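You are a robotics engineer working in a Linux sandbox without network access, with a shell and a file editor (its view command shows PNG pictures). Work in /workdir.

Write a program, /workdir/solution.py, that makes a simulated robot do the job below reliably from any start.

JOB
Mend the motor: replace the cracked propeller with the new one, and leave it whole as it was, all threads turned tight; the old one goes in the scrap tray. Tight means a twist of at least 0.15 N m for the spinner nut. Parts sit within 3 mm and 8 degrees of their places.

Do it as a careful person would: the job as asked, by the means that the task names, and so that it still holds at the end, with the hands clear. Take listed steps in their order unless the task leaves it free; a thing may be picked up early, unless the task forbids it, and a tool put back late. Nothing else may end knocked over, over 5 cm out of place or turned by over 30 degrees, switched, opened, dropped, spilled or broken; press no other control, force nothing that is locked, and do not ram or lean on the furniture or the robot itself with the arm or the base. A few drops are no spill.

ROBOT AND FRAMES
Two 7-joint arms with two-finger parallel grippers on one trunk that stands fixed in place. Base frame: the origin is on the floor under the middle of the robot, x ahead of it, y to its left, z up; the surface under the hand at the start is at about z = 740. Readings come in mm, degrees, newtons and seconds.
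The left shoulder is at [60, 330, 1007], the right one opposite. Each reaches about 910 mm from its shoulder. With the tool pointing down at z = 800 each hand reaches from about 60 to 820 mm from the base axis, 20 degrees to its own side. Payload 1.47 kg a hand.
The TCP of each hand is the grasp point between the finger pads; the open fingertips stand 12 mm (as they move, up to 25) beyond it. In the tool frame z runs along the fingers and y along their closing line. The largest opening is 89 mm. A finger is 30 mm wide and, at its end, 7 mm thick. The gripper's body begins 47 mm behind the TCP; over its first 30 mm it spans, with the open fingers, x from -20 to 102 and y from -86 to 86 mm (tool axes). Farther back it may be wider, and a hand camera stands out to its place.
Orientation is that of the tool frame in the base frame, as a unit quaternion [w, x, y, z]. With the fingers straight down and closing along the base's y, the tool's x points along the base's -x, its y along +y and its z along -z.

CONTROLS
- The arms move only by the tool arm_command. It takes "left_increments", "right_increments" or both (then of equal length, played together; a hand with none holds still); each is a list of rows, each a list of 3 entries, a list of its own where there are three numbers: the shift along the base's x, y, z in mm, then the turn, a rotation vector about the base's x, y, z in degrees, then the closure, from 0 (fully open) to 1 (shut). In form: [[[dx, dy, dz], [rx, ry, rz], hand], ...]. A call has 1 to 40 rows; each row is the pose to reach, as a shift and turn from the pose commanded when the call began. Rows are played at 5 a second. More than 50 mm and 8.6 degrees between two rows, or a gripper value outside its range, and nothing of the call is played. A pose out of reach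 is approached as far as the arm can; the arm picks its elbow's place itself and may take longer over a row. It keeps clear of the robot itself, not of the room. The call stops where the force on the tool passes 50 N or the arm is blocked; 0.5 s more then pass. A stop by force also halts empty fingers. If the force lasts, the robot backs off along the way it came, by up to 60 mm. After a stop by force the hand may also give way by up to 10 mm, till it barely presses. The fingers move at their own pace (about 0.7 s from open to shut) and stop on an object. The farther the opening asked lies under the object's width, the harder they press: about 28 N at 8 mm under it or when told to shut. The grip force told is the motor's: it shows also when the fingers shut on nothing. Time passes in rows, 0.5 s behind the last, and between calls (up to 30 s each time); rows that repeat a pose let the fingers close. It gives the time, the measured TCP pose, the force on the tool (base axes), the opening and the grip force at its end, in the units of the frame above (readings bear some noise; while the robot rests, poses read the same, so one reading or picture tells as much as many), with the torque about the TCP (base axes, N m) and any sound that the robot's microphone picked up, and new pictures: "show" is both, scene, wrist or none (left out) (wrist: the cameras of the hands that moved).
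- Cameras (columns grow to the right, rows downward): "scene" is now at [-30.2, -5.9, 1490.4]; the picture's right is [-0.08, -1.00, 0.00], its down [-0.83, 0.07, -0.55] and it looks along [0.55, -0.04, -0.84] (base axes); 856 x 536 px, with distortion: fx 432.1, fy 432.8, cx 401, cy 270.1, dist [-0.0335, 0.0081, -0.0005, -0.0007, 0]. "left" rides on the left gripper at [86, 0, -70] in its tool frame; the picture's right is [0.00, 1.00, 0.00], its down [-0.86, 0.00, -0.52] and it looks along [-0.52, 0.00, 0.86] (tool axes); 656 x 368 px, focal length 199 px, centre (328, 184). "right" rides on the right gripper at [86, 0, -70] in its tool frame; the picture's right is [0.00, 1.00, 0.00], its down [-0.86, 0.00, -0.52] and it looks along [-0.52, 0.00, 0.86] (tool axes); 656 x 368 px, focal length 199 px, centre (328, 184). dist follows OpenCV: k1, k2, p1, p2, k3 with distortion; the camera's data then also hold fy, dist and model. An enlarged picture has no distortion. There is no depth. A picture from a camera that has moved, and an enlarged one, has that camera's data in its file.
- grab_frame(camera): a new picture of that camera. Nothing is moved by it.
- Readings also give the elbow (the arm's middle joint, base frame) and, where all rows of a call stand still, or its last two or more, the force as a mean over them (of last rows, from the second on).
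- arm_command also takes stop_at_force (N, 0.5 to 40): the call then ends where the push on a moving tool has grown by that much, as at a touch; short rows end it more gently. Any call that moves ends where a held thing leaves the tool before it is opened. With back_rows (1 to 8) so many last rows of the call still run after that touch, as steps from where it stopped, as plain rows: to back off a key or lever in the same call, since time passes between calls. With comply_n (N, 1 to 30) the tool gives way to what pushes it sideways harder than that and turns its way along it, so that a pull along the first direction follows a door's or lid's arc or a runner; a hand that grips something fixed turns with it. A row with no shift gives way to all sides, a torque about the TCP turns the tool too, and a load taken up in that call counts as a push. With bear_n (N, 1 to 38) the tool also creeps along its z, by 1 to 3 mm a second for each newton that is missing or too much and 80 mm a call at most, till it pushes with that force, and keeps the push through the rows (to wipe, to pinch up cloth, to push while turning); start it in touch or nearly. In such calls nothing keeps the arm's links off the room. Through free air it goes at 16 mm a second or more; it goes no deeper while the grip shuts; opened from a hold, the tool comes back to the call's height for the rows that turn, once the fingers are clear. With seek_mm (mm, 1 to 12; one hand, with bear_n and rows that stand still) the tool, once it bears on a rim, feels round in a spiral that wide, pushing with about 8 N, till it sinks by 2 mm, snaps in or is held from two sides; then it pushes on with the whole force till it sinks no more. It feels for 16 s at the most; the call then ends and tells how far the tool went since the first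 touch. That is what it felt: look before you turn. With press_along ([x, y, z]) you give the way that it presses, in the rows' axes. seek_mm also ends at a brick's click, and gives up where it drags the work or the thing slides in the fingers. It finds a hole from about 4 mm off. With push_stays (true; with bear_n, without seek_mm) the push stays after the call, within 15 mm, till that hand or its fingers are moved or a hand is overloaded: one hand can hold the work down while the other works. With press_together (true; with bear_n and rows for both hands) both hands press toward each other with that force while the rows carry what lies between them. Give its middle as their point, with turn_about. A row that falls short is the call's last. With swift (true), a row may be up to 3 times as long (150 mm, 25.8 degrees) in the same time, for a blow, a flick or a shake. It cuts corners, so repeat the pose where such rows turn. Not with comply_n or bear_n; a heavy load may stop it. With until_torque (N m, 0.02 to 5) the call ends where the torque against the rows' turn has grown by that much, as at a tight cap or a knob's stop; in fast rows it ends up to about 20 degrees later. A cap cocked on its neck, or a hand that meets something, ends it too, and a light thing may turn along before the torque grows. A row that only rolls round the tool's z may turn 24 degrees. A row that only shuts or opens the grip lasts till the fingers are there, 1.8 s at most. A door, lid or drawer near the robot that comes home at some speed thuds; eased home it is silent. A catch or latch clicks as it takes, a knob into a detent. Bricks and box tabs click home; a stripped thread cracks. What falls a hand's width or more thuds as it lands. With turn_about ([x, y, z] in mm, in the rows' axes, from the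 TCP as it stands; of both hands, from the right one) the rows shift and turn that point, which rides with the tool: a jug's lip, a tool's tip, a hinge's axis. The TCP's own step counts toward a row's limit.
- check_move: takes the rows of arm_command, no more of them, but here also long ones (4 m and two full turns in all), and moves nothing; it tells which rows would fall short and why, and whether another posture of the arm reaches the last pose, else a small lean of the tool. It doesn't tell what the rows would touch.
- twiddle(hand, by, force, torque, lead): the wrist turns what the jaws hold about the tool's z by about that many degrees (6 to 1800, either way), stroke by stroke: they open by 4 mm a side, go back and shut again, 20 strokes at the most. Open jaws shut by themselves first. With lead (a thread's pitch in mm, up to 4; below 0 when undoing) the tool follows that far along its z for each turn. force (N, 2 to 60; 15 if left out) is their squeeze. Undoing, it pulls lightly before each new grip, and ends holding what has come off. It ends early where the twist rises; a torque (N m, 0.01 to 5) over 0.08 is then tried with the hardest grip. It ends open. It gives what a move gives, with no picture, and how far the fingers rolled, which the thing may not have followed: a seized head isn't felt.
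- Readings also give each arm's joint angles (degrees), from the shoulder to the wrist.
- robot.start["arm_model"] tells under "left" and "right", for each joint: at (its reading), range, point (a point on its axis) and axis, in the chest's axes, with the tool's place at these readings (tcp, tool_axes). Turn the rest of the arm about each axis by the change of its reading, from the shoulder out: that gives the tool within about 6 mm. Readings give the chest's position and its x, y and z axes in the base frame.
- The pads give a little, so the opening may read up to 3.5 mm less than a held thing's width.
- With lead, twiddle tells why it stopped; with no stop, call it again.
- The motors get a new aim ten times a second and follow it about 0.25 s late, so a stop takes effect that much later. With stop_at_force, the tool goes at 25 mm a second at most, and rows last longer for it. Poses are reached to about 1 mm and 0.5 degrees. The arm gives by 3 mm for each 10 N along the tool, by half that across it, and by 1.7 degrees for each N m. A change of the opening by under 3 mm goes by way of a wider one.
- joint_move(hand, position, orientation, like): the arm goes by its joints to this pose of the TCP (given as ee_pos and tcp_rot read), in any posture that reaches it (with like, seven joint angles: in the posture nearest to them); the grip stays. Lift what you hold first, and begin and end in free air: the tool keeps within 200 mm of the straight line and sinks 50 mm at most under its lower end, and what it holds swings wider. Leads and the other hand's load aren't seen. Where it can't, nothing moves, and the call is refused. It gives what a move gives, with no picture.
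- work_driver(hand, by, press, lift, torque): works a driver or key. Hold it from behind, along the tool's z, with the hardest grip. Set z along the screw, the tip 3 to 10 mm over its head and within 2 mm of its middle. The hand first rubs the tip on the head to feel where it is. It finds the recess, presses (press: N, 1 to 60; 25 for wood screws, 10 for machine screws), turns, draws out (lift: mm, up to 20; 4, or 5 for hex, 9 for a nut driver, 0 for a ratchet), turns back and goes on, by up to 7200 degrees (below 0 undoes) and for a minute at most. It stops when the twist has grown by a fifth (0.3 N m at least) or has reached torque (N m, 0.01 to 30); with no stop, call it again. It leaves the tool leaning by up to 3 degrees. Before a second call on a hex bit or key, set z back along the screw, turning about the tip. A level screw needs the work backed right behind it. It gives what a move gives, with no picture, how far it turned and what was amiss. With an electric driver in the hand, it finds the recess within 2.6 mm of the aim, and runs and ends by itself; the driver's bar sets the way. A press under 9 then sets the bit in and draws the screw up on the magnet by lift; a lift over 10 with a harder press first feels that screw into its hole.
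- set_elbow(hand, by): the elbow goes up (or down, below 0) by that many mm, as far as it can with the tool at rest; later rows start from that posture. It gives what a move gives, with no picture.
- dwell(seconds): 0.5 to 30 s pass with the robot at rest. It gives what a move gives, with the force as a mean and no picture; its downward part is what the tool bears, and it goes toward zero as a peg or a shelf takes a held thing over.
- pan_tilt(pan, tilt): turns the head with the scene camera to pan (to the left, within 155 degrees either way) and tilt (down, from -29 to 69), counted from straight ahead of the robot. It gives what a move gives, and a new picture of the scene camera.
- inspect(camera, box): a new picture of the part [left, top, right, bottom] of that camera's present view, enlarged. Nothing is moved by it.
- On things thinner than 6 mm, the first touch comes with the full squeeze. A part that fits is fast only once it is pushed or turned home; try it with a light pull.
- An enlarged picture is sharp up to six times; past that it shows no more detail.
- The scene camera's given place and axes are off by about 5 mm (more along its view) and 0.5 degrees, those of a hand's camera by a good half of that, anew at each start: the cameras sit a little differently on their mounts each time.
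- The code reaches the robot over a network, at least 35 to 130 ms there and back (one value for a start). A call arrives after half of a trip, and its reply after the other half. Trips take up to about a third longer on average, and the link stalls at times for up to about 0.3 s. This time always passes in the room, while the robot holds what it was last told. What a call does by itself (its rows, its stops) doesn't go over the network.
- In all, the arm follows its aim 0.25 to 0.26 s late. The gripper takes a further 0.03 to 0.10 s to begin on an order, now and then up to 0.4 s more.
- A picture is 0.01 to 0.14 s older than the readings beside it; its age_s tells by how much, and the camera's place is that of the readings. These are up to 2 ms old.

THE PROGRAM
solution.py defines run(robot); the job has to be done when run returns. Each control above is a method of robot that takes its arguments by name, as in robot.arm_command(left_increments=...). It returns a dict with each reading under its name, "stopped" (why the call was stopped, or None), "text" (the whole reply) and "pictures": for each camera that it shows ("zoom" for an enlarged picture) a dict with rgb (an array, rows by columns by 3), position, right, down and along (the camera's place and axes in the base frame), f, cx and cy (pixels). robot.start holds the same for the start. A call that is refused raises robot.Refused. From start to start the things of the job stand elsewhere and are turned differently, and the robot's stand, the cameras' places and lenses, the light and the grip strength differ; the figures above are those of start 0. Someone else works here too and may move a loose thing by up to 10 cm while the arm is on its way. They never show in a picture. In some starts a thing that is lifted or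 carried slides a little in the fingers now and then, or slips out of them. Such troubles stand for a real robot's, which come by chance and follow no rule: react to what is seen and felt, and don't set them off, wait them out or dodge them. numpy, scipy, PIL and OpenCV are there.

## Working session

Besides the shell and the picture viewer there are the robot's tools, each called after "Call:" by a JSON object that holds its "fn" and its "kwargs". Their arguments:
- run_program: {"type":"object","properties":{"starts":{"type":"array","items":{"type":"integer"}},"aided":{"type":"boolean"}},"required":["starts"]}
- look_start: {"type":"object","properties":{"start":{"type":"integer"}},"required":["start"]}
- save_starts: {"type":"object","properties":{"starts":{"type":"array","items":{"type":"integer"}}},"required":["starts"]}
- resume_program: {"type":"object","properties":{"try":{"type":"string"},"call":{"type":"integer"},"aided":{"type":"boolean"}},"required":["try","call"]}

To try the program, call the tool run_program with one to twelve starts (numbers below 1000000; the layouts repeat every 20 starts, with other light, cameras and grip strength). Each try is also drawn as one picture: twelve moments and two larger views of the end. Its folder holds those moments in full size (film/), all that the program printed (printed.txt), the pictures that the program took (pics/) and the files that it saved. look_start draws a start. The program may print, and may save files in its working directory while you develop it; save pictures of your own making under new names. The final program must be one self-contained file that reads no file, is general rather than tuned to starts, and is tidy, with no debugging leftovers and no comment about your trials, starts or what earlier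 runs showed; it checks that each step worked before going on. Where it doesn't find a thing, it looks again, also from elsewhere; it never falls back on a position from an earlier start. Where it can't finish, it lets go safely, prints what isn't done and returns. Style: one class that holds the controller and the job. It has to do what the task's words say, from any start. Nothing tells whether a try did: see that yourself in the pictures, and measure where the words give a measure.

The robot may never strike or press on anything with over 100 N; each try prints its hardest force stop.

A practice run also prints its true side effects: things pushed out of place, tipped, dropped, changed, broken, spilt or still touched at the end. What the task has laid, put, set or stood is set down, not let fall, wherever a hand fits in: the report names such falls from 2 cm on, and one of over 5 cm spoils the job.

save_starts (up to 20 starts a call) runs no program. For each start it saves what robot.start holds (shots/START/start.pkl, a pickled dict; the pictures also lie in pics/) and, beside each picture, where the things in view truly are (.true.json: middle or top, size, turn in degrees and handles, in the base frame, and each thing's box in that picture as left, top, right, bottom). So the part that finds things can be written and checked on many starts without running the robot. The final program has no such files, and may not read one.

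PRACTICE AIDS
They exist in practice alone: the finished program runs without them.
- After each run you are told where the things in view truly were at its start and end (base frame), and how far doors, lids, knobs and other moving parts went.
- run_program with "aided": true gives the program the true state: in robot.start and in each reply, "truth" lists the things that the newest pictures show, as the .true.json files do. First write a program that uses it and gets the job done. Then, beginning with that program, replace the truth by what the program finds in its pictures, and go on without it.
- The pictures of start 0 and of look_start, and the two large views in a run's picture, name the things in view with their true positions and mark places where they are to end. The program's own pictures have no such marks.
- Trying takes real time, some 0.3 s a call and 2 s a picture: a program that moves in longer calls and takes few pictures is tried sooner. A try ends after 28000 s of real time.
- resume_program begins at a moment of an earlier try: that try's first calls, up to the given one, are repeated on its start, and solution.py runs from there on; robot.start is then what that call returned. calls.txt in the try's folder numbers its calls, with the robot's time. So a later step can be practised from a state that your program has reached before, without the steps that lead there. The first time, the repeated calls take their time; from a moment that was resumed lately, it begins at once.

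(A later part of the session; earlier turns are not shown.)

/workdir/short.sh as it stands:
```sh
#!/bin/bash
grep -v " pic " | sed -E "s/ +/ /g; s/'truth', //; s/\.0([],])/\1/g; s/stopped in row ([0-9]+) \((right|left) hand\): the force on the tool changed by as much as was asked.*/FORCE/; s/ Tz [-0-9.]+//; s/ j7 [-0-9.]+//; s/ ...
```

Call:
{"fn": "run_program", "kwargs": {"starts": [422,423,424,425,426,427,428,429,430,431,432,433], "aided": true}}

```text
start 422: the program ran to its end; ended at 577 s after 154 calls; force stops 0; side effects: none; picture: runs/038_start422/film.png
truly, at the start (base frame, mm): new propeller middle [495.0, 245.0, 746.0], turned 21.0 degrees; spinner nut middle [465.0, 80.0, 822.0], turned -90.0 degrees; cracked propeller middle [465.0, 80.0, 800.0], turned -90.0 degrees; scrap top [435.0, -95.0, 744.0], turned -90.0 degrees; scrap tray middle [435.0, -95.0, 752.0], turned -90.0 degrees; plywood rib middle [480.0, -259.0, 763.0], turned -90.0 degrees; plywood rib middle [480.0, -285.0, 763.0], turned -90.0 degrees; end rib middle [480.0, -311.0, 763.0], turned -90.0 degrees; plywood rib middle [480.0, -337.0, 763.0], turned -90.0 degrees; plywood rib middle [480.0, -363.0, 763.0], turned -90.0 degrees
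truly, at the end (base frame, mm): new propeller middle [465.0, 80.0, 800.0], turned 90.0 degrees; spinner nut middle [465.0, 80.0, 822.0], turned -103.0 degrees; cracked propeller middle [435.0, -95.0, 750.0], turned 178.0 degrees; scrap top [435.0, -95.0, 744.0], turned -90.0 degrees; plywood rib middle [480.0, -441.0, 763.0], turned -90.0 degrees; servo wheel middle [435.0, 450.0, 745.0], turned -90.0 degrees; end rib middle [480.0, -415.0, 763.0], turned -90.0 degrees; plywood rib middle [480.0, -389.0, 763.0], turned -90.0 degrees; gear cover middle [520.0, 435.0, 751.0], turned -90.0 degrees; plywood rib middle [480.0, -363.0, 763.0], turned -90.0 degrees; plywood rib middle [480.0, -337.0, 763.0], turned -90.0 degrees
The motor is mended.

start 423: the program ran to its end; ended at 663 s after 197 calls; force stops 0; side effects: none; picture: runs/038_start423/film.png
truly, at the start (base frame, mm): new propeller middle [636.0, 132.0, 746.0], turned -94.0 degrees; spinner nut middle [515.0, -20.0, 822.0], turned -90.0 degrees; cracked propeller middle [515.0, -20.0, 800.0], turned -90.0 degrees; scrap top [485.0, -195.0, 744.0], turned -90.0 degrees; scrap tray middle [485.0, -195.0, 752.0], turned -90.0 degrees; servo wheel middle [485.0, 350.0, 745.0], turned -90.0 degrees; plywood rib middle [530.0, -359.0, 763.0], turned -90.0 degrees; gear cover middle [570.0, 335.0, 751.0], turned -90.0 degrees; plywood rib middle [530.0, -385.0, 763.0], turned -90.0 degrees; end rib middle [530.0, -411.0, 763.0], turned -90.0 degrees; plywood rib middle [530.0, -437.0, 763.0], turned -90.0 degrees; plywood rib middle [530.0, -463.0, 763.0], turned -90.0 degrees; plywood rib middle [530.0, -489.0, 763.0], turned -90.0 degrees
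truly, at the end (base frame, mm): new propeller middle [515.0, -20.0, 800.0], turned -90.0 degrees; spinner nut middle [515.0, -20.0, 822.0], turned -105.0 degrees; cracked propeller middle [485.0, -195.0, 750.0], turned 178.0 degrees; scrap top [485.0, -195.0, 744.0], turned -90.0 degrees; plywood rib middle [530.0, -541.0, 763.0], turned -90.0 degrees; end rib middle [530.0, -515.0, 763.0], turned -90.0 degrees; plywood rib middle [530.0, -489.0, 763.0], turned -90.0 degrees; plywood rib middle [530.0, -463.0, 763.0], turned -90.0 degrees; plywood rib middle [530.0, -437.0, 763.0], turned -90.0 degrees; end rib middle [530.0, -411.0, 763.0], turned -90.0 degrees; plywood rib middle [530.0, -385.0, 763.0], turned -90.0 degrees
The motor is mended.

start 424: the program ran to its end; ended at 571 s after 158 calls; force stops 0; side effects: none; picture: runs/038_start424/film.png
truly, at the start (base frame, mm): new propeller middle [538.0, 166.0, 746.0], turned 159.0 degrees; spinner nut middle [515.0, -70.0, 822.0], turned -90.0 degrees; cracked propeller middle [515.0, -70.0, 800.0], turned -90.0 degrees; scrap top [485.0, -245.0, 744.0], turned -90.0 degrees; plywood rib middle [530.0, -409.0, 763.0], turned -90.0 degrees; plywood rib middle [530.0, -435.0, 763.0], turned -90.0 degrees; scrap tray middle [485.0, -245.0, 752.0], turned -90.0 degrees; end rib middle [530.0, -461.0, 763.0], turned -90.0 degrees; plywood rib middle [530.0, -487.0, 763.0], turned -90.0 degrees; plywood rib middle [530.0, -513.0, 763.0], turned -90.0 degrees; leaflet middle [750.0, -131.0, 873.0], turned -98.0 degrees; plywood rib middle [530.0, -539.0, 763.0], turned -90.0 degrees; end rib middle [530.0, -565.0, 763.0], turned -90.0 degrees; plywood rib middle [530.0, -591.0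, 763.0], turned -90.0 degrees; servo wheel middle [485.0, 300.0, 745.0], turned -90.0 degrees; gear cover middle [570.0, 285.0, 751.0], turned -90.0 degrees
truly, at the end (base frame, mm): new propeller middle [515.0, -71.0, 800.0], turned 89.0 degrees; spinner nut middle [515.0, -70.0, 822.0], turned -49.0 degrees; cracked propeller middle [485.0, -245.0, 750.0], turned -178.0 degrees; scrap top [485.0, -245.0, 744.0], turned -90.0 degrees; plywood rib middle [530.0, -591.0, 763.0], turned -90.0 degrees; end rib middle [530.0, -565.0, 763.0], turned -90.0 degrees; plywood rib middle [530.0, -539.0, 763.0], turned -90.0 degrees; plywood rib middle [530.0, -513.0, 763.0], turned -90.0 degrees; plywood rib middle [530.0, -487.0, 763.0], turned -90.0 degrees; end rib middle [530.0, -461.0, 763.0], turned -90.0 degrees; plywood rib middle [530.0, -435.0, 763.0], turned -90.0 degrees; plywood rib middle [530.0, -409.0, 763.0], turned -90.0 degrees
The motor is mended.

start 425: the program ran to its end; ended at 546 s after 139 calls; force stops 0; side effects: none; picture: runs/038_start425/film.png
truly, at the start (base frame, mm): new propeller middle [368.0, 100.0, 746.0], turned 1.0 degrees; spinner nut middle [465.0, -20.0, 822.0], turned -90.0 degrees; cracked propeller middle [465.0, -20.0, 800.0], turned -90.0 degrees; scrap top [435.0, -195.0, 744.0], turned -90.0 degrees; scrap tray middle [435.0, -195.0, 752.0], turned -90.0 degrees; plywood rib middle [480.0, -359.0, 763.0], turned -90.0 degrees; plywood rib middle [480.0, -385.0, 763.0], turned -90.0 degrees; end rib middle [480.0, -411.0, 763.0], turned -90.0 degrees; gear cover middle [520.0, 335.0, 751.0], turned -90.0 degrees; plywood rib middle [480.0, -437.0, 763.0], turned -90.0 degrees;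 servo wheel middle [435.0, 350.0, 745.0], turned -90.0 degrees; plywood rib middle [480.0, -463.0, 763.0], turned -90.0 degrees; leaflet middle [744.0, -52.0, 873.0], turned -106.0 degrees; plywood rib middle [480.0, -489.0, 763.0], turned -90.0 degrees; end rib middle [480.0, -515.0, 763.0], turned -90.0 degrees; plywood rib middle [480.0, -541.0, 763.0], turned -90.0 degrees
truly, at the end (base frame, mm): new propeller middle [465.0, -19.0, 800.0], turned -90.0 degrees; spinner nut middle [465.0, -20.0, 822.0], turned -110.0 degrees; cracked propeller middle [434.0, -195.0, 750.0], turned -178.0 degrees; scrap top [435.0, -195.0, 744.0], turned -90.0 degrees; plywood rib middle [480.0, -541.0, 763.0], turned -90.0 degrees; end rib middle [480.0, -515.0, 763.0], turned -90.0 degrees; plywood rib middle [480.0, -489.0, 763.0], turned -90.0 degrees; plywood rib middle [480.0, -463.0, 763.0], turned -90.0 degrees; plywood rib middle [480.0, -437.0, 763.0], turned -90.0 degrees; end rib middle [480.0, -411.0, 763.0], turned -90.0 degrees; plywood rib middle [480.0, -385.0, 763.0], turned -90.0 degrees; plywood rib middle [480.0, -359.0, 763.0], turned -90.0 degrees; servo wheel middle [435.0, 350.0, 745.0], turned -90.0 degrees
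The motor is mended.

start 426: the program ran to its end; ended at 659 s after 198 calls; force stops 0; side effects: none; picture: runs/038_start426/film.png
truly, at the start (base frame, mm): new propeller middle [565.0, 208.0, 746.0], turned 146.0 degrees; spinner nut middle [515.0, 30.0, 822.0], turned -90.0 degrees; cracked propeller middle [515.0, 30.0, 800.0], turned -90.0 degrees; scrap top [485.0, -145.0, 744.0], turned -90.0 degrees; scrap tray middle [485.0, -145.0, 752.0], turned -90.0 degrees; plywood rib middle [530.0, -309.0, 763.0], turned -90.0 degrees; servo wheel middle [485.0, 400.0, 745.0], turned -90.0 degrees; plywood rib middle [530.0, -335.0, 763.0], turned -90.0 degrees; gear cover middle [570.0, 385.0, 751.0], turned -90.0 degrees; end rib middle [530.0, -361.0, 763.0], turned -90.0 degrees; plywood rib middle [530.0, -387.0, 763.0], turned -90.0 degrees; plywood rib middle [530.0, -413.0, 763.0], turned -90.0 degrees; plywood rib middle [530.0, -439.0, 763.0], turned -90.0 degrees; leaflet middle [825.0, -29.0, 873.0], turned -101.0 degrees
truly, at the end (base frame, mm): new propeller middle [516.0, 30.0, 800.0], turned 89.0 degrees; spinner nut middle [515.0, 30.0, 822.0], turned -49.0 degrees; cracked propeller middle [487.0, -144.0, 750.0], turned -172.0 degrees; scrap top [485.0, -145.0, 744.0], turned -90.0 degrees; plywood rib middle [530.0, -491.0, 763.0], turned -90.0 degrees; end rib middle [530.0, -465.0, 763.0], turned -90.0 degrees; plywood rib middle [530.0, -439.0, 763.0], turned -90.0 degrees; plywood rib middle [530.0, -413.0, 763.0], turned -90.0 degrees; servo wheel middle [485.0, 400.0, 745.0], turned -90.0 degrees; plywood rib middle [530.0, -387.0, 763.0], turned -90.0 degrees
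Setback: the nut slipped out of the fingers
Setback: the nut slipped out of the fingers
The motor is mended.

start 427: the program ran to its end; ended at 565 s after 141 calls; force stops 0; side effects: none; picture: runs/038_start427/film.png
truly, at the start (base frame, mm): new propeller middle [483.0, -37.0, 746.0], turned -86.0 degrees; spinner nut middle [415.0, -20.0, 822.0], turned -90.0 degrees; cracked propeller middle [415.0, -20.0, 800.0], turned -90.0 degrees; scrap top [385.0, -195.0, 744.0], turned -90.0 degrees; scrap tray middle [385.0, -195.0, 752.0], turned -90.0 degrees; leaflet middle [623.0, -69.0, 873.0], turned -91.0 degrees; plywood rib middle [430.0, -359.0, 763.0], turned -90.0 degrees; plywood rib middle [430.0, -385.0, 763.0], turned -90.0 degrees; end rib middle [430.0, -411.0, 763.0], turned -90.0 degrees; plywood rib middle [430.0, -437.0, 763.0], turned -90.0 degrees; gear cover middle [470.0, 335.0, 751.0], turned -90.0 degrees; plywood rib middle [430.0, -463.0, 763.0], turned -90.0 degrees; servo wheel middle [385.0, 350.0, 745.0], turned -90.0 degrees; plywood rib middle [430.0, -489.0, 763.0], turned -90.0 degrees; end rib middle [430.0, -515.0, 763.0], turned -90.0 degrees; plywood rib middle [430.0, -541.0, 763.0], turned -90.0 degrees
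truly, at the end (base frame, mm): new propeller middle [415.0, -20.0, 800.0], turned -90.0 degrees; spinner nut middle [415.0, -20.0, 822.0], turned -119.0 degrees; cracked propeller middle [387.0, -194.0, 750.0], turned 174.0 degrees; scrap top [385.0, -195.0, 744.0], turned -90.0 degrees; plywood rib middle [430.0, -541.0, 763.0], turned -90.0 degrees; end rib middle [430.0, -515.0, 763.0], turned -90.0 degrees; plywood rib middle [430.0, -489.0, 763.0], turned -90.0 degrees; plywood rib middle [430.0, -463.0, 763.0], turned -90.0 degrees; plywood rib middle [430.0, -437.0, 763.0], turned -90.0 degrees; end rib middle [430.0, -411.0, 763.0], turned -90.0 degrees; plywood rib middle [430.0, -385.0, 763.0], turned -90.0 degrees; plywood rib middle [430.0, -359.0, 763.0], turned -90.0 degrees; servo wheel middle [385.0, 350.0, 745.0], turned -90.0 degrees; leaflet middle [664.0, 470.0, 873.0], turned -90.0 degrees
The motor is mended.

start 428: the program ran to its end; ended at 721 s after 241 calls; force stops 0; side effects: none; picture: runs/038_start428/film.png
truly, at the start (base frame, mm): new propeller middle [561.0, 36.0, 746.0], turned 53.0 degrees; spinner nut middle [465.0, 30.0, 822.0], turned -90.0 degrees; cracked propeller middle [465.0, 30.0, 800.0], turned -90.0 degrees; scrap top [435.0, -145.0, 744.0], turned -90.0 degrees; gear cover middle [520.0, 385.0, 751.0], turned -90.0 degrees; servo wheel middle [435.0, 400.0, 745.0], turned -90.0 degrees; scrap tray middle [435.0, -145.0, 752.0], turned -90.0 degrees; plywood rib middle [480.0, -309.0, 763.0], turned -90.0 degrees; plywood rib middle [480.0, -335.0, 763.0], turned -90.0 degrees; end rib middle [480.0, -361.0, 763.0], turned -90.0 degrees; leaflet middle [740.0, -13.0, 873.0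], turned -91.0 degrees; plywood rib middle [480.0, -387.0, 763.0], turned -90.0 degrees; plywood rib middle [480.0, -413.0, 763.0], turned -90.0 degrees
truly, at the end (base frame, mm): new propeller middle [465.0, 30.0, 800.0], turned 90.0 degrees; spinner nut middle [465.0, 30.0, 822.0], turned -21.0 degrees; cracked propeller middle [438.0, -144.0, 750.0], turned 174.0 degrees; scrap top [435.0, -145.0, 744.0], turned -90.0 degrees; plywood rib middle [480.0, -491.0, 763.0], turned -90.0 degrees; end rib middle [480.0, -465.0, 763.0], turned -90.0 degrees; plywood rib middle [480.0, -439.0, 763.0], turned -90.0 degrees; plywood rib middle [480.0, -413.0, 763.0], turned -90.0 degrees; plywood rib middle [480.0, -387.0, 763.0], turned -90.0 degrees; servo wheel middle [435.0, 400.0, 745.0], turned -90.0 degrees; end rib middle [480.0, -361.0, 763.0], turned -90.0 degrees; plywood rib middle [480.0, -335.0, 763.0], turned -90.0 degrees; gear cover middle [520.0, 385.0, 751.0], turned -90.0 degrees
Setback: the nut slipped out of the fingers
Setback: the nut slipped out of the fingers
The motor is mended.

start 429: the program ran to its end; ended at 569 s after 149 calls; force stops 0; side effects: none; picture: runs/038_start429/film.png
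truly, at the start (base frame, mm): new propeller middle [418.0, -149.0, 746.0], turned 139.0 degrees; spinner nut middle [515.0, -120.0, 822.0], turned -90.0 degrees; cracked propeller middle [515.0, -120.0, 800.0], turned -90.0 degrees; scrap top [485.0, -295.0, 744.0], turned -90.0 degrees; scrap tray middle [485.0, -295.0, 752.0], turned -90.0 degrees; plywood rib middle [530.0, -459.0, 763.0], turned -90.0 degrees; plywood rib middle [530.0, -485.0, 763.0], turned -90.0 degrees; end rib middle [530.0, -511.0, 763.0], turned -90.0 degrees; plywood rib middle [530.0, -537.0, 763.0], turned -90.0 degrees; plywood rib middle [530.0, -563.0, 763.0], turned -90.0 degrees; plywood rib middle [530.0, -589.0, 763.0], turned -90.0 degrees; end rib middle [530.0, -615.0, 763.0], turned -90.0 degrees; plywood rib middle [530.0, -641.0, 763.0], turned -90.0 degrees; gear cover middle [570.0, 235.0, 751.0], turned -90.0 degrees; servo wheel middle [485.0, 250.0, 745.0], turned -90.0 degrees; leaflet middle [802.0, -199.0, 873.0], turned -98.0 degrees
truly, at the end (base frame, mm): new propeller middle [514.0, -120.0, 800.0], turned 90.0 degrees; spinner nut middle [515.0, -120.0, 822.0], turned -112.0 degrees; cracked propeller middle [483.0, -294.0, 750.0], turned 174.0 degrees; scrap top [485.0, -295.0, 744.0], turned -90.0 degrees; plywood rib middle [530.0, -589.0, 763.0], turned -90.0 degrees; plywood rib middle [530.0, -563.0, 763.0], turned -90.0 degrees; end rib middle [530.0, -615.0, 763.0], turned -90.0 degrees; plywood rib middle [530.0, -537.0, 763.0], turned -90.0 degrees; plywood rib middle [530.0, -641.0, 763.0], turned -90.0 degrees; end rib middle [530.0, -511.0, 763.0], turned -90.0 degrees; plywood rib middle [530.0, -485.0, 763.0], turned -90.0 degrees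; plywood rib middle [530.0, -459.0, 763.0], turned -90.0 degrees
The motor is mended.

start 430: the program ran to its end; ended at 567 s after 158 calls; force stops 0; side effects: none; picture: runs/038_start430/film.png
truly, at the start (base frame, mm): new propeller middle [323.0, 150.0, 746.0], turned -149.0 degrees; spinner nut middle [415.0, -20.0, 822.0], turned -90.0 degrees; cracked propeller middle [415.0, -20.0, 800.0], turned -90.0 degrees; scrap top [385.0, -195.0, 744.0], turned -90.0 degrees; gear cover middle [470.0, 335.0, 751.0], turned -90.0 degrees; scrap tray middle [385.0, -195.0, 752.0], turned -90.0 degrees; servo wheel middle [385.0, 350.0, 745.0], turned -90.0 degrees; plywood rib middle [430.0, -359.0, 763.0], turned -90.0 degrees; plywood rib middle [430.0, -385.0, 763.0], turned -90.0 degrees; end rib middle [430.0, -411.0, 763.0], turned -90.0 degrees; leaflet middle [727.0, -14.0, 873.0], turned -78.0 degrees; plywood rib middle [430.0, -437.0, 763.0], turned -90.0 degrees; plywood rib middle [430.0, -463.0, 763.0], turned -90.0 degrees; plywood rib middle [430.0, -489.0, 763.0], turned -90.0 degrees; leaflet middle [664.0, 470.0, 873.0], turned -90.0 degrees
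truly, at the end (base frame, mm): new propeller middle [415.0, -20.0, 800.0], turned -90.0 degrees; spinner nut middle [415.0, -20.0, 822.0], turned -109.0 degrees; cracked propeller middle [388.0, -194.0, 750.0], turned 175.0 degrees; scrap top [385.0, -195.0, 744.0], turned -90.0 degrees; plywood rib middle [430.0, -541.0, 763.0], turned -90.0 degrees; end rib middle [430.0, -515.0, 763.0], turned -90.0 degrees; plywood rib middle [430.0, -489.0, 763.0], turned -90.0 degrees; plywood rib middle [430.0, -463.0, 763.0], turned -90.0 degrees; plywood rib middle [430.0, -437.0, 763.0], turned -90.0 degrees; end rib middle [430.0, -411.0, 763.0], turned -90.0 degrees; plywood rib middle [430.0, -385.0, 763.0], turned -90.0 degrees; plywood rib middle [430.0, -359.0, 763.0], turned -90.0 degrees; servo wheel middle [385.0, 350.0, 745.0], turned -90.0 degrees; leaflet middle [664.0, 470.0, 873.0], turned -90.0 degrees
The motor is mended.

start 431: the program ran to its end; ended at 594 s after 169 calls; force stops 0; side effects: none; picture: runs/038_start431/film.png
truly, at the start (base frame, mm): new propeller middle [519.0, 318.0, 746.0], turned 13.0 degrees; spinner nut middle [515.0, 80.0, 822.0], turned -90.0 degrees; cracked propeller middle [515.0, 80.0, 800.0], turned -90.0 degrees; scrap top [485.0, -95.0, 744.0], turned -90.0 degrees; servo wheel middle [485.0, 450.0, 745.0], turned -90.0 degrees; gear cover middle [570.0, 435.0, 751.0], turned -90.0 degrees; scrap tray middle [485.0, -95.0, 752.0], turned -90.0 degrees; plywood rib middle [530.0, -259.0, 763.0], turned -90.0 degrees; plywood rib middle [530.0, -285.0, 763.0], turned -90.0 degrees; end rib middle [530.0, -311.0, 763.0], turned -90.0 degrees; plywood rib middle [530.0, -337.0, 763.0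], turned -90.0 degrees; plywood rib middle [530.0, -363.0, 763.0], turned -90.0 degrees; leaflet middle [820.0, 99.0, 873.0], turned -78.0 degrees; plywood rib middle [530.0, -389.0, 763.0], turned -90.0 degrees
truly, at the end (base frame, mm): new propeller middle [514.0, 80.0, 800.0], turned 90.0 degrees; spinner nut middle [515.0, 80.0, 822.0], turned -140.0 degrees; cracked propeller middle [487.0, -95.0, 750.0], turned 177.0 degrees; scrap top [485.0, -95.0, 744.0], turned -90.0 degrees; servo wheel middle [485.0, 450.0, 745.0], turned -90.0 degrees; plywood rib middle [530.0, -441.0, 763.0], turned -90.0 degrees; end rib middle [530.0, -415.0, 763.0], turned -90.0 degrees; plywood rib middle [530.0, -389.0, 763.0], turned -90.0 degrees; plywood rib middle [530.0, -363.0, 763.0], turned -90.0 degrees
The motor is mended.

start 432: the program ran to its end; ended at 602 s after 180 calls; force stops 0; side effects: none; picture: runs/038_start432/film.png
truly, at the start (base frame, mm): new propeller middle [390.0, 128.0, 746.0], turned -174.0 degrees; spinner nut middle [415.0, -70.0, 822.0], turned -90.0 degrees; cracked propeller middle [415.0, -70.0, 800.0], turned -90.0 degrees; scrap top [385.0, -245.0, 744.0], turned -90.0 degrees; scrap tray middle [385.0, -245.0, 752.0], turned -90.0 degrees; gear cover middle [470.0, 285.0, 751.0], turned -90.0 degrees; leaflet middle [715.0, -135.0, 873.0], turned -88.0 degrees; plywood rib middle [430.0, -409.0, 763.0], turned -90.0 degrees; servo wheel middle [385.0, 300.0, 745.0], turned -90.0 degrees; plywood rib middle [430.0, -435.0, 763.0], turned -90.0 degrees; end rib middle [430.0, -461.0, 763.0], turned -90.0 degrees
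truly, at the end (base frame, mm): new propeller middle [416.0, -70.0, 800.0], turned 90.0 degrees; spinner nut middle [415.0, -70.0, 822.0], turned -110.0 degrees; cracked propeller middle [384.0, -246.0, 750.0], turned -178.0 degrees; scrap top [385.0, -245.0, 744.0], turned -90.0 degrees; plywood rib middle [430.0, -591.0, 763.0], turned -90.0 degrees; end rib middle [430.0, -565.0, 763.0], turned -90.0 degrees; plywood rib middle [430.0, -539.0, 763.0], turned -90.0 degrees; plywood rib middle [430.0, -513.0, 763.0], turned -90.0 degrees; plywood rib middle [430.0, -487.0, 763.0], turned -90.0 degrees; end rib middle [430.0, -461.0, 763.0], turned -90.0 degrees; plywood rib middle [430.0, -435.0, 763.0], turned -90.0 degrees; plywood rib middle [430.0, -409.0, 763.0], turned -90.0 degrees
The motor is mended.

start 433: the program ran to its end; ended at 557 s after 151 calls; force stops 0; side effects: none; picture: runs/038_start433/film.png
truly, at the start (base frame, mm): new propeller middle [440.0, -164.0, 746.0], turned 177.0 degrees; spinner nut middle [415.0, -70.0, 822.0], turned -90.0 degrees; cracked propeller middle [415.0, -70.0, 800.0], turned -90.0 degrees; scrap top [385.0, -245.0, 744.0], turned -90.0 degrees; plywood rib middle [430.0, -409.0, 763.0], turned -90.0 degrees; plywood rib middle [430.0, -435.0, 763.0], turned -90.0 degrees; end rib middle [430.0, -461.0, 763.0], turned -90.0 degrees; plywood rib middle [430.0, -487.0, 763.0], turned -90.0 degrees; plywood rib middle [430.0, -513.0, 763.0], turned -90.0 degrees; plywood rib middle [430.0, -539.0, 763.0], turned -90.0 degrees; scrap tray middle [385.0, -245.0, 752.0], turned -90.0 degrees; end rib middle [430.0, -565.0, 763.0], turned -90.0 degrees; plywood rib middle [430.0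, -591.0, 763.0], turned -90.0 degrees; gear cover middle [470.0, 285.0, 751.0], turned -90.0 degrees; servo wheel middle [385.0, 300.0, 745.0], turned -90.0 degrees; leaflet middle [666.0, -92.0, 873.0], turned -89.0 degrees
truly, at the end (base frame, mm): new propeller middle [415.0, -70.0, 800.0], turned -90.0 degrees; spinner nut middle [415.0, -70.0, 822.0], turned -109.0 degrees; cracked propeller middle [389.0, -244.0, 750.0], turned 178.0 degrees; scrap top [385.0, -245.0, 744.0], turned -90.0 degrees; plywood rib middle [430.0, -591.0, 763.0], turned -90.0 degrees; end rib middle [430.0, -565.0, 763.0], turned -90.0 degrees; plywood rib middle [430.0, -539.0, 763.0], turned -90.0 degrees; plywood rib middle [430.0, -513.0, 763.0], turned -90.0 degrees; plywood rib middle [430.0, -487.0, 763.0], turned -90.0 degrees; end rib middle [430.0, -461.0, 763.0], turned -90.0 degrees; plywood rib middle [430.0, -435.0, 763.0], turned -90.0 degrees; plywood rib middle [430.0, -409.0, 763.0], turned -90.0 degrees
The motor is mended.
```

```bash
cd /workdir && for s in 426 428; do echo == $s; grep -n "PRINT Setback" runs/038_start$s/log.txt; done; n=$(grep -n "PRINT Setback" runs/038_start426/log.txt | head -1 | cut -d: -f1); m=$(grep -n "PRINT Setback" runs/038_start426/log.txt | tail -1 | cut -d: -f1); sed -n "$((n-8)),$((m+1))p" runs/038_start426/log.txt | ./short.sh 190
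```

```text
== 426
52:PRINT Setback: the nut slipped out of the fingers
189:PRINT Setback: the nut slipped out of the fingers
== 428
51:PRINT Setback: the nut slipped out of the fingers
233:PRINT Setback: the nut slipped out of the fingers
#36 twiddle {'by': -900, 'force': 25, 'torque': 0.5, 'lead': -1.0} l 201.3 [515.1 29.9 839.4] y209.9 [-0.4 0.1] F [1.2, -0.9, -1.2] o 37.6 0.0 ['fingers rolled: -900.0', 'strokes: 6']
#37 mv l 205.9 [515.5 30. 839.4] y53.7 [ 0.2 -0.2] F [0.5, -0.9, 0] o 37.6 0.1 
#38 mv l 207.6 [514.5 29.9 839. ] y30.4 [ 0.1 -0.3] F [0.8, 0.1, 0.2] o 37.6 0.0 
#39 twiddle {'by': -900, 'force': 25, 'torque': 0.5, 'lead': -1.0} l 231.1 [514.8 30.9 844.9] y310.5 [-0.3 0. ] F [-0.1, 0.1, 0.9] o 25.2 28.0 ['fingers rolled: -460.0', 'strokes: 3', 'stopp
#40 mv l 232.4 [514.5 31.1 864.5] y310.5 [-0.3 0. ] F [0.3, 0.2, -0.4] o 25.2 27.9 
#41 mv l 235.2 [414.9 29.5 794.7] y310.5 [-0.3 0. ] F [0.1, 0.6, 0.4] o 25.2 27.8 
#42 mv l 239.9 [413.8 29.1 794.6] y152.9 [-0.2 0.1] F [-0.6, 0.2, -0.7] o 25.2 27.2 
#43 mv l 242.1 [414.6 29.4 794.8] y89.8 [0. 0.] F [0.3, 0.1, 0.3] o 1.7 3.9 
PRINT Setback: the nut slipped out of the fingers
#44 mv l 244.1 [414. 29.5 795.1] y89.7 [-0.2 -0. ] F [-1.5, -0.4, 2.9] o 39.9 0.1 
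#45 mv l 245.3 [414.2 29.5 884.7] y89.8 [-0.2 -0. ] F [-0.2, 0.5, 0.1] o 39.9 0.0 
#46 mv l 247.3 [ 414.5 29.4 1110.5] y89.7 [-0.1 0.1] F [0.2, -0.3, -1.5] o 39.9 0.2 
#47 joint_move l 250.0 [ 331.3 579.2 1110.2] y129.9 [-0. 0.1] F [-0.2, -1, -0.6] o 39.9 0.0 
#48 mv l 254.9 [514. 31.3 964.8] y89.8 [ 0.2 -0.1] F [0.4, 0.9, -1.4] o 0.0 23.3 
#49 mv l 257.5 [514. 30.3 884.2] y89.8 [ 0. -0.2] F [0, -0.3, 0.7] o 0.0 22.9 
#50 mv l 258.7 [514.3 30. 879.2] y89.8 [ 0. -0.2] F [1.1, -0.7, 0.7] o 0.0 22.8 
#51 mv {sf: 3} l 264.6 [514. 30. 853.] y89.8 [ 0.1 -0.2] F [0.6, 0.4, 0.3] o 0.0 22.5 
#52 mv l 265.5 [513.7 30.5 885.3] y89.9 [-0.1 -0.1] F [-0.9, -0.3, 0.3] o 0.0 22.6 
#53 mv l 266.9 [513.1 30.1 964.7] y89.8 [ 0. -0.2] F [-0.2, -0.3, -1.6] o 0.0 22.5 
#54 mv l 268.2 [413.3 29.7 965.4] y90.0 [ 0. -0.2] F [-0.2, -0.7, -0.1] o 44.2 0.1 
#55 mv l 270.1 [413.3 29. 886.1] y90.0 [ 0.1 -0.2] F [-0.4, 1.3, 0.7] o 44.2 0.0 
 SEE fit(l lie 0.23 kn [0.86] at [415. 29.]) nut [435.6 28.4 755.5 0. 0. ] 0.38 ([435, 28, 755], 106, 0) ERR [0.6 0.4 0.5] 74.0
#58 mv l 273.3 [413.7 29.4 964.6] y90.2 [ 0.1 -0.1] F [0.8, 0, 0] o 44.2 0.1 
#59 mv l 275.1 [436.3 29.3 964.6] y49.9 [0. 0.1] F [-0.4, -0.3, 0] o 44.2 0.0 
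#60 mv l 277.0 [435.7 29.1 884.9] y50.1 [0. 0.1] F [0.7, -0.3, -0.6] o 44.2 0.0 
 SEE fit(l lie 0.27 kn [0.77] at [436. 28.]) nut [435.85 28.15 755.5 0. 0. ] 0.42 ([435, 28, 755], 106, 0) ERR [0.9 0.1 0.5] 74.0
#63 mv l 280.1 [435.3 27.5 870. ] y50.1 [0. 0.1] F [-0.6, 0.5, 0.1] o 44.2 0.0 
#64 mv {sf: 5} l 282.9 [435.7 28.4 816.9] y50.1 [0. 0.1] F [0.3, 0.1, -0.4] o 44.2 0.1 
#65 mv l 284.1 [435.7 28.3 817.1] y50.1 [0. 0.1] F [0.8, -0.9, 0.3] o 44.2 0.1 
 SEE fit( lie 0.40 kn [0.79] at [436. 28.]) nut [435.35 27.9 755.5 0. 0. ] 0.45 ([435, 28, 755], 106, 0) ERR [ 0.4 -0.1 0.5] 74.0
#67 mv l 287.1 [435.7 28.3 817.1] y50.1 [0. 0.1] F [0.3, 0, -0.4] o 44.2 0.0 
#68 mv {sf: 5} l 290.1 [435.8 27.9 770.3] y50.1 [0. 0.1] F [0.1, -0.3, -0.6] o 44.2 0.0 
#69 mv l 291.3 [435.9 28.2 767.1] y50.1 [0. 0.1] F [-0.4, 0.3, 0.1] o 44.2 0.2 
#70 mv l 293.5 [435.8 28.2 767.1] y50.1 [0. 0.1] F [-0.2, -0.3, 1.5] o 25.6 28.6 
#71 mv l 294.4 [435.2 27.3 793.9] y50.1 [0.2 0.2] F [0.4, 0.8, 0.9] o 25.6 28.3 
#72 mv l 296.1 [435.3 27.9 794.3] y89.9 [0.1 0.1] F [0.1, -0.3, -0.3] o 25.6 27.9 
#73 mv l 297.7 [414.5 29.5 794.2] y89.8 [0.1 0.1] F [-0.2, 0.1, -0.7] o 25.6 27.6 
#74 mv l 298.7 [414.5 29.6 794.1] y89.8 [0.1 0.1] F [0.4, -0.1, 0.6] o 25.6 27.8 
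#75 mv {sf: 3} l 302.6 [414.1 29.3 766.9] y89.8 [0.1 0.1] F [-0.1, 0.2, 0.5] o 25.6 28.0 ["FORCE
#76 mv l 304.4 [414.1 29.3 766.9] y89.8 [0.1 0.1] F [-0.1, 0.1, 0.4] o 39.5 0.1 
#77 mv l 305.8 [414.1 29.3 885.9] y89.8 [-0. 0.2] F [-0.4, 0.3, -0.5] o 39.5 0.1 
STEP scrap_old_propeller
#78 mv l 307.0 [413.9 30. 965. ] y89.8 [0.1 0.1] F [0, 1.2, -0.3] o 39.5 0.0 
#79 mv l 308.2 [514.1 28.7 965.7] y89.7 [-0.2 -0.3] F [0.1, -0.1, 0.5] o 33.6 0.0 
#80 mv l 310.0 [514.2 29.7 885.4] y89.8 [-0.2 -0.4] F [0.1, -0.2, -0.6] o 33.6 0.1 
 SEE match cracked propeller [514.57 34.24 800. 88. ] 0.68 ([515, 30, 800], -90, 0) ERR [-0.4 4.2 0. ] -2.0
#82 mv l 311.6 [515.2 30. 885.4] y88.2 [-0.2 0.1] F [-0.1, 0.2, -0.1] o 33.6 0.1 
#83 mv {sf: 5} l 315.4 [514.3 30. 824. ] y88.2 [-0.2 0.1] F [-0.1, 0.4, 0.3] o 33.6 0.0 
#84 mv l 316.6 [515. 29.6 821.2] y87.7 [0.1 0.2] F [0.7, 0.3, 0.3] o 33.6 0.1 
#85 mv l 318.6 [515. 29.6 821.1] y87.7 [0.1 0.2] F [-0.1, -0.4, 0.2] o 20.0 28.1 
#86 mv l 320.4 [515.1 30.1 863.7] y87.7 [0.1 0.2] F [0.3, 0, -0.1] o 20.0 27.9 
#87 mv l 323.6 [ 483.1 -141.3 864.5] y0.2 [-0.1 -0.2] F [0.2, -0.2, 0.1] o 19.5 27.8 
 SEE match tray [ 486.52 -143.19 765. 0. ] 0.56 ([485, -145, 752], -90, 0) ERR [ 1.5 1.8 13. ] -90.0
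#89 mv l 327.1 [ 486.2 -143.8 800.9] y0.3 [-0.1 -0.2] F [-0.5, 0.1, 0.2] o 19.5 28.0 
#90 mv {sf: 7} l 332.8 [ 487.2 -144.4 771.2] y0.3 [-0. -0.2] F [-0.5, 0, 0.9] o 19.5 28.0 ["FORCE
#91 mv l 334.6 [ 486.3 -143.3 770.9] y0.3 [-0. -0.2] F [0.2, -0.5, -0.4] o 33.7 0.2 
#92 mv l 336.0 [ 485.2 -142.9 884.3] y0.2 [-0.1 -0.2] F [-0.1, 0.6, -0.3] o 33.7 0.0 
#93 mv l 337.2 [ 485.5 -142.9 884.2] y0.3 [-0. -0.2] F [-0.6, 0.3, 0.2] o 33.7 0.1 
 SEE match tray [ 486.52 -146.19 765. 0. ] 0.74 ([485, -145, 752], -90, 0) ERR [ 1.5 -1.2 13. ] -90.0
 SEE match cracked propeller [ 488.02 -144.69 750. 8. ] 0.71 ([487, -144, 750], -172, 0) ERR [ 1. -0.7 0. ] 0.0
STEP fit_new_propeller
#95 mv l 340.9 [ 478.5 -135.1 964.8] y0.3 [-0.1 -0.2] F [-0.2, 0.8, 0] o 33.7 0.0 
#96 mv l 343.9 [515.4 30.4 966.1] y89.6 [-0. 0.2] F [-0.8, 0.5, 0] o 33.7 0.1 
#97 mv l 345.8 [515.2 30.3 885.5] y89.4 [-0. 0.2] F [0.3, 0.7, -0.7] o 33.7 0.1 
 SEE match new propeller None 0.50 ([565, 208, 746], 146, 0) 
#99 mv l 347.7 [514.1 30.6 965. ] y89.4 [-0. 0.2] F [-0.4, 0.7, 0] o 33.7 0.1 
#100 mv l 349.9 [565. 201.5 964.8] y147.8 [-0.1 0.2] F [0.1, -0.1, -1.2] o 30.8 0.0 
#101 mv l 351.7 [564.7 202.8 885.5] y147.7 [-0.1 0.1] F [-0.5, 0.1, 0.7] o 30.8 0.1 
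 SEE match new propeller [563.22 208.71 746. 148. ] 0.87 ([565, 208, 746], 146, 0) ERR [-1.8 0.7 0. ] 2.0
#103 mv l 354.0 [563.5 208.2 870.4] y148.2 [ 0. -0.1] F [-0.2, -1.5, -0.5] o 30.8 0.0 
#104 mv {sf: 5} l 356.8 [563.1 208.6 816.8] y148.2 [ 0. -0.1] F [0.5, 0.1, -0.1] o 30.8 0.1 
#105 mv l 358.0 [563.2 208.1 816.8] y148.1 [-0.1 -0.1] F [0.1, -0.1, 0.5] o 30.8 0.1 
 SEE hub new propeller [564.47 207.71 746. 148. ] 0.65 ([565, 208, 746], 146, 0) ERR [-0.5 -0.3 0. ] 2.0
#107 mv l 359.1 [564.5 208. 817.2] y148.1 [-0.1 -0.1] F [0.8, -0.6, 0.2] o 30.8 0.2 
#108 mv {sf: 5} l 361.1 [564.6 207.6 782.1] y148.2 [-0.1 -0.1] F [-0.2, -0.7, 0.8] o 30.8 0.0 
#109 mv l 362.3 [564.6 207.5 782.2] y148.1 [-0.1 -0.1] F [-0.2, -0.3, -0.2] o 30.8 0.1 
 SEE hub new propeller [564.72 207.46 746. 148. ] 0.65 ([565, 208, 746], 146, 0) ERR [-0.3 -0.5 0. ] 2.0
#111 mv l 363.5 [564.6 207.5 782.2] y148.1 [-0.1 -0.1] F [0.5, 0.5, -0.6] o 30.8 0.0 
#112 mv {sf: 5} l 364.8 [565.2 207.3 770.3] y148.1 [-0.1 -0.1] F [-0.4, 0.7, 0.5] o 30.8 0.1 
#113 mv l 366.0 [565.1 207.4 767.4] y148.1 [-0.1 -0.1] F [0.3, 0.4, 0] o 30.8 0.1 
#114 mv l 367.8 [565.1 207.5 767.4] y148.1 [0.4 0.2] F [-0.5, 0.4, -0.3] o 20.0 28.1 
#115 mv l 371.0 [565. 207.6 863.6] y148.1 [0.3 0.2] F [0.6, 0.2, -0.1] o 20.0 27.6 
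#116 mv l 374.2 [514.1 29.7 862.9] y89.8 [0.2 0. ] F [0.6, -0.2, -0.3] o 20.0 27.7 
#117 mv l 375.4 [514.2 29.3 849.4] y89.8 [0.2 0. ] F [-0.7, -0.6, -0.3] o 20.0 27.8 
 SEE match new propeller [514.2 29.3 828.4 87.84] 0.85 ([514, 30, 828], 87, 0) ERR [ 0.2 -0.7 0.4] 0.8
 SEE fit new propeller [513.61 29.52 828.46 87.64] 0.85 ([514, 30, 828], 87, 0) ERR [-0.4 -0.5 0.5] 0.6
 q [ 0.2 -0.21 1. ]
#119 mv l 377.1 [515.2 29.5 849.3] y91.7 [ 0.2 -0. ] F [-0.8, -0.9, -0.5] o 20.0 27.6 
 SEE match new propeller [515.2 29.5 828.3 89.7] 0.85 ([515, 30, 828], 89, 0) ERR [ 0.2 -0.5 0.3] 0.7
 SEE fit new propeller [514.57 29.44 828.41 89.51] 0.85 ([515, 30, 828], 89, 0) ERR [-0.4 -0.6 0.4] 0.5
 q [ 0.19 -0.25 1. ]
#121 mv {sf: 4} l 382.6 [515.6 30. 821.6] y91.7 [ 0.2 -0. ] F [-0.5, 0.4, 0] o 20.0 28.0 ["FORCE
#122 mv l 384.4 [515.6 30. 821.6] y91.7 [ 0.2 -0. ] F [-0.3, 0.7, 0.3] o 34.0 0.0 
#123 mv l 385.4 [515.3 30.4 884.9] y91.9 [-0.2 0.1] F [0.6, 0.2, -0.3] o 34.0 0.0 
#124 mv l 386.8 [514.5 29.6 885.6] y90.2 [-0.2 0.1] F [0.4, 0, -0.7] o 34.0 0.0 
 SEE match new propeller [516.07 31.24 800. 88. ] 0.86 ([516, 30, 800], 89, 0) ERR [0.1 1.2 0. ] -1.0
 SEE fit new propeller [515.28 29.97 798.82 89.34] 0.86 ([516, 30, 800], 89, 0) ERR [-0.7 -0. -1.2] 0.3
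 q [ 0.19 -0.17 1. ]
STEP refit_nut
#126 mv l 388.9 [514.2 29.5 884.5] y90.2 [-0.2 0.1] F [0.2, 0.1, 0.1] o 0.0 23.0 
#127 mv l 390.1 [514.6 29.5 879.4] y90.2 [-0.2 0.1] F [-0.4, -0.3, 0.3] o 0.0 22.7 
#128 mv {sf: 3} l 395.9 [514.8 30.1 853.6] y90.2 [-0.1 0.1] F [1.2, 0.1, 0.5] o 0.0 22.5 
#129 mv l 396.8 [514.7 30.5 885.2] y90.2 [-0.2 0.1] F [-0.1, 0.3, 0] o 0.0 22.5 
#130 mv l 398.2 [514.8 30. 884.7] y90.2 [-0.2 0.1] F [-0.2, 0, 0.5] o 33.8 0.2 
 SEE match new propeller [516.07 31.24 800. 88. ] 0.86 ([516, 30, 800], 89, 0) ERR [0.1 1.2 0. ] -1.0
 SEE fit new propeller [515.38 30.34 798.9 89.31] 0.86 ([516, 30, 800], 89, 0) ERR [-0.6 0.3 -1.1] 0.3
 q [ 0.19 -0.18 1. ]
#132 mv l 400.1 [514.8 30.4 964.9] y89.7 [-0. 0.2] F [0.4, -0.3, -0.2] o 33.8 0.1 
#133 mv l 401.5 [415. 28.8 965.5] y89.8 [0. 0.] F [0.1, -0.8, -0.2] o 44.0 0.1 
#134 mv l 403.3 [414.6 29.4 885.5] y89.8 [0.2 0. ] F [-0.4, -1.1, 0.8] o 44.0 0.0 
 SEE fit(l lie 0.21 kn [0.83] at [414. 29.]) nut [413.85 29.55 755.5 0. 0. ] 0.30 ([414, 29, 755], 146, 0) ERR [-0.1 0.6 0.5] 34.0
#137 mv l 406.3 [414.5 29.2 870.4] y89.8 [0.2 0. ] F [-0.2, -0.5, -0.2] o 44.0 0.1 
#138 mv {sf: 5} l 409.1 [413.7 29.5 817. ] y89.8 [0.2 0. ] F [-0.2, 0.4, -0.8] o 44.0 0.0 
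#139 mv l 410.4 [413.6 29.6 817.1] y89.8 [0.2 0. ] F [-1, -1.3, 0.4] o 44.0 0.0 
 SEE fit( lie 0.31 kn [0.83] at [414. 30.]) nut [413.1 28.8 755.5 0. 0. ] 0.41 ([414, 29, 755], 146, 0) ERR [-0.9 -0.2 0.5] 34.0
#141 mv l 413.4 [413.6 29.6 817.1] y89.8 [0.2 0. ] F [1.1, -0.4, 0.1] o 44.0 0.1 
#142 mv {sf: 5} l 416.4 [413.3 28.8 770.3] y89.7 [0.2 0. ] F [0, 0.5, -0.7] o 44.0 0.0 
#143 mv l 417.6 [412.4 28.7 767.1] y89.8 [0.2 0. ] F [-0.5, 0.1, -0.3] o 44.0 0.1 
#144 mv l 418.6 [413.3 28.6 766.6] y90.3 [ 0.1 -0.1] F [0, -0.1, -0.5] o 44.0 0.0 
#145 mv l 419.6 [413.4 28.4 768. ] y90.3 [ 0.1 -0.1] F [-0.5, 0.3, 0.1] o 44.0 0.1 
#146 mv l 420.6 [413.3 28.4 767.9] y89.8 [0.2 0. ] F [0.3, 0.3, 0.1] o 44.0 0.1 
#147 mv l 421.7 [412.1 28.6 766.8] y89.8 [0.2 0. ] F [-0.5, 0.8, 0.7] o 44.0 0.1 
#148 mv l 423.5 [412.7 28.7 767. ] y89.7 [-0.3 -0. ] F [-0.2, 0.8, 0.2] o 25.7 27.7 
#149 mv l 424.4 [413.6 28.7 794.4] y89.8 [-0.2 0.2] F [-0.4, -0.2, 0.4] o 25.7 27.7 
#150 mv l 427.8 [412.7 28.8 795.4] y186.8 [0.1 0.1] F [-0.4, -0.1, 0.7] o 0.0 22.8 ['stopped in row 14 (left hand): the held thing left the tool; the commanded pose is now the measured one']
#151 mv l 429.2 [412.6 28.3 795.4] y186.8 [0.1 0.1] F [0.3, 0.7, 0.1] o 0.0 22.4 
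PRINT Setback: the nut slipped out of the fingers
#152 mv l 431.0 [412.7 28.3 795.4] y186.8 [0.1 0.1] F [0.1, -0.6, 0.3] o 40.0 0.0 
```

```bash
cd /workdir && for k in 1 2; do n=$(grep -n "PRINT Setback" runs/038_start428/log.txt | sed -n ${k}p | cut -d: -f1); echo ...; sed -n "$((n-12)),$((n+16))p" runs/038_start428/log.txt | ./short.sh 190; done
```

```text
...
#31 mv {sf: 5} l 62.4 [465.1 30.8 835.7] y29.9 [0. 0.1] F [-0.4, 0.3, 0.1] o 42.1 0.0 
#32 mv l 63.5 [465. 30.5 833. ] y30.0 [-0.1 0.1] F [-0.5, -0.8, 0] o 42.1 0.1 
#33 twiddle {'by': -900, 'force': 25, 'torque': 0.5, 'lead': -1.0} l 128.9 [465.3 30.3 835.6] y210.0 [-0.3 0.3] F [0, -0.5, -0.6] o 38.1 0.0 ['fingers rolled: -900.0', 'strokes: 6']
#34 mv l 133.5 [465.4 30.8 835.7] y53.4 [-0.2 -0.2] F [-0.5, 0.6, -0.3] o 38.1 0.0 
#35 mv l 135.0 [465. 30.4 835.6] y30.0 [-0.1 0. ] F [0.2, 0.1, 0.6] o 38.1 0.1 
#36 twiddle {'by': -900, 'force': 25, 'torque': 0.5, 'lead': -1.0} l 200.6 [465.1 29.9 837.7] y209.3 [-0.5 -0.8] F [0, 0.6, 0.5] o 38.1 0.1 ['fingers rolled: -900.0', 'strokes: 6']
#37 mv l 205.2 [464.5 30.4 837.9] y53.3 [-0.4 -0.1] F [-0.4, 0, -0.7] o 38.1 0.0 
#38 mv l 206.7 [465. 30. 838.] y30.0 [-0.2 0.1] F [0.8, -0.7, -0.4] o 38.1 0.1 
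#39 twiddle {'by': -900, 'force': 25, 'torque': 0.5, 'lead': -1.0} l 230.1 [464.8 30.6 843.7] y300.1 [-0.1 -0.1] F [0.1, 0.1, -0.9] o 25.7 28.2 ['fingers rolled: -450.0', 'strokes: 3', 'stop
#40 mv l 231.3 [465.4 30. 864.8] y300.1 [-0.1 -0.1] F [0.3, -0.8, 0.2] o 25.7 27.8 
#41 mv l 233.8 [365. 29.2 793.7] y300.1 [-0.1 -0.1] F [0.3, 0.2, -0.2] o 0.1 23.4 ['stopped in row 10 (left hand): the held thing left the tool; the commanded pose is now the measured one']
#42 mv l 235.2 [365.1 29.3 793.6] y300.1 [-0.1 -0.1] F [-0.3, 0.4, -1] o 0.1 23.1 
PRINT Setback: the nut slipped out of the fingers
#43 mv l 236.9 [365.1 29.3 793.6] y300.1 [-0.1 -0.1] F [-0.8, -0.3, 0.1] o 40.1 0.1 
#44 mv l 238.1 [364.5 29.9 885.2] y300.2 [-0.1 -0.1] F [0.5, 1.2, -0.4] o 40.1 0.1 
#45 mv l 240.0 [ 364.4 28.9 1111.5] y300.1 [-0.1 -0.1] F [0.9, 0.7, 0.1] o 40.1 0.1 
#46 joint_move l 245.8 [ 329.9 580.1 1110. ] y129.9 [0.1 0.2] F [0.2, -0.3, -0.5] o 40.1 0.0 
#47 mv l 250.0 [465.1 29.1 963.8] y90.3 [-0.1 -0.1] F [-0.2, -0.1, 0.1] o 0.0 22.6 
#48 mv l 251.7 [464.3 29.8 884.1] y90.3 [-0.1 -0.1] F [-0.3, -0.1, -0.9] o 0.0 22.7 
#49 mv l 252.8 [465.6 29.6 878.9] y90.3 [-0.1 -0.1] F [0.8, -0.3, 0.5] o 0.0 22.5 
#50 mv l 253.8 [465.2 30.2 878.9] y90.3 [-0.1 -0.1] F [-0.1, 0.1, 0.1] o 0.0 23.3 
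#51 mv {sf: 3} l 259.6 [465.3 30.8 853.4] y90.3 [-0. -0.2] F [-0.2, 0.1, 0] o 0.0 22.5 
#52 mv l 260.4 [465.6 30. 885.3] y90.3 [-0.1 -0.1] F [-0.8, -0.5, -0.5] o 0.0 22.7 
#53 mv l 261.6 [464.2 30.3 965.2] y90.3 [-0.1 -0.1] F [0, -0.6, -0.2] o 0.0 22.9 
#54 mv l 262.9 [364.2 29.7 966.3] y90.0 [-0.2 -0. ] F [1, -0.1, -0.2] o 43.5 0.1 
#55 mv l 264.7 [365.3 29.8 885.7] y90.0 [0. 0.] F [0, 0.3, 0.6] o 43.5 0.0 
 SEE fit(l lie 0.53 kn [0.7] at [365. 29.]) nut [388.1 7.8 752. 249. 104. ] 0.47 ([388, 8, 752], -57, 101) ERR [ 0.1 -0.2 0. ] -54.0
...
#180 mv l 470.1 [366.5 30. 869.7] y89.7 [0.2 0. ] F [0.2, -0.1, 0.3] o 44.0 0.0 
#181 mv {sf: 5} l 472.9 [366.7 30. 817.4] y89.8 [0.2 0. ] F [0.2, -0.5, -0.4] o 44.0 0.0 
#182 mv l 474.0 [366.6 30.1 817.3] y89.7 [-0. 0.2] F [-0.7, -1.2, 0.7] o 44.0 0.0 
 SEE fit( lie 0.34 kn [0.78] at [366. 30.]) nut [365.6 29.25 755.3 0. 0. ] 0.43 ([365, 29, 755], -143, 0) ERR [0.6 0.2 0.3] -37.0
#184 mv l 476.9 [365.8 29.1 817.2] y90.2 [0. 0.2] F [0.2, 0.8, -0.7] o 44.0 0.1 
#185 mv {sf: 5} l 479.8 [366. 29. 770.5] y90.3 [ 0.2 -0. ] F [-0.2, -0.2, 0.8] o 44.0 0.0 
#186 mv l 480.9 [366.2 29.1 767.2] y90.2 [0. 0.2] F [-0.2, 0.1, -0.2] o 44.0 0.1 
#187 mv l 482.9 [366.2 29.1 767.2] y90.2 [0. 0.2] F [-0.9, 0.6, 0.7] o 25.8 28.1 
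#188 mv l 483.6 [365.7 29.5 794.2] y90.2 [0. 0.] F [0.4, -0.6, -0.1] o 25.8 0.0 
#189 mv l 485.2 [365.7 28.9 795.2] y117.9 [-0.2 0. ] F [0.1, 0.2, 0] o 0.0 22.4 ['stopped in row 5 (left hand): the held thing left the tool; the commanded pose is now the measured one']
#190 mv l 486.5 [365.9 28.9 795.2] y117.9 [-0.2 0. ] F [-0.9, 0.7, 0.2] o 0.0 22.3 
PRINT Setback: the nut slipped out of the fingers
#191 mv l 488.3 [365.9 28.9 795.2] y117.9 [-0.2 0. ] F [-0.1, 0, -0.1] o 40.0 0.1 
#192 mv l 489.4 [365.2 29.2 886.1] y117.9 [-0.2 0.1] F [0.2, 0, 0.6] o 40.0 0.0 
#193 mv l 491.4 [ 365.5 28.7 1109.8] y117.9 [-0.1 -0.1] F [0.3, -0.6, 0.1] o 40.0 0.1 
#194 joint_move l 494.4 [ 329.8 580.3 1110.2] y129.9 [ 0. -0.1] F [-0.5, -0.3, 0.6] o 40.0 0.0 
#195 mv l 499.1 [465.6 30.9 964.4] y90.2 [-0.1 0.1] F [0, -0.2, 0.2] o 0.0 22.4 
#196 mv l 500.9 [465. 30.8 884.8] y90.2 [0. 0.] F [-0.5, 0.2, 0] o 0.0 22.2 
#197 mv l 502.0 [465. 30.4 878.8] y90.2 [0. 0.] F [-0.4, -0.5, 1.2] o 0.0 22.5 
#198 mv {sf: 3} l 507.7 [465.2 30.2 852.7] y90.2 [0. 0.] F [0, 0.7, 0.4] o 0.0 22.8 
#199 mv l 508.6 [464.7 30.1 885.2] y90.2 [-0.1 0.1] F [0.3, -0.6, -0.4] o 0.0 22.3 
#200 mv l 510.0 [464.6 30.1 885.1] y90.2 [0. 0.] F [0.3, -0.2, 0.7] o 34.1 0.0 
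 SEE match new propeller [465.05 31.74 799.8 88. ] 0.81 ([465, 30, 800], 90, 0) ERR [ 0. 1.7 -0.2] -2.0
 SEE fit new propeller [465.36 30.24 799.85 89.93] 0.81 ([465, 30, 800], 90, 0) ERR [ 0.4 0.2 -0.1] -0.1
 q [ 0.15 -0.14 1. ]
#202 mv l 512.4 [464.3 30.3 964.1] y90.2 [0. 0.] F [-0.3, -1.1, -0.3] o 34.1 0.0 
#203 mv l 513.7 [366.3 28.5 964.3] y90.2 [-0.1 0.1] F [0.9, 0.3, 0.2] o 43.9 0.0 
```

```bash
cd /workdir && cp core.py tmp/core_v8.py && cp core.py solution.py && python3 -c "import solution" && md5sum solution.py && grep -nE "truth|open\(|pickle|import os|imwrite|TODO" solution.py; awk 'length>118' solution.py | wc -l
```

```text
48a7e3be5488a9a20e8bb7965d35316d  solution.py
0
```

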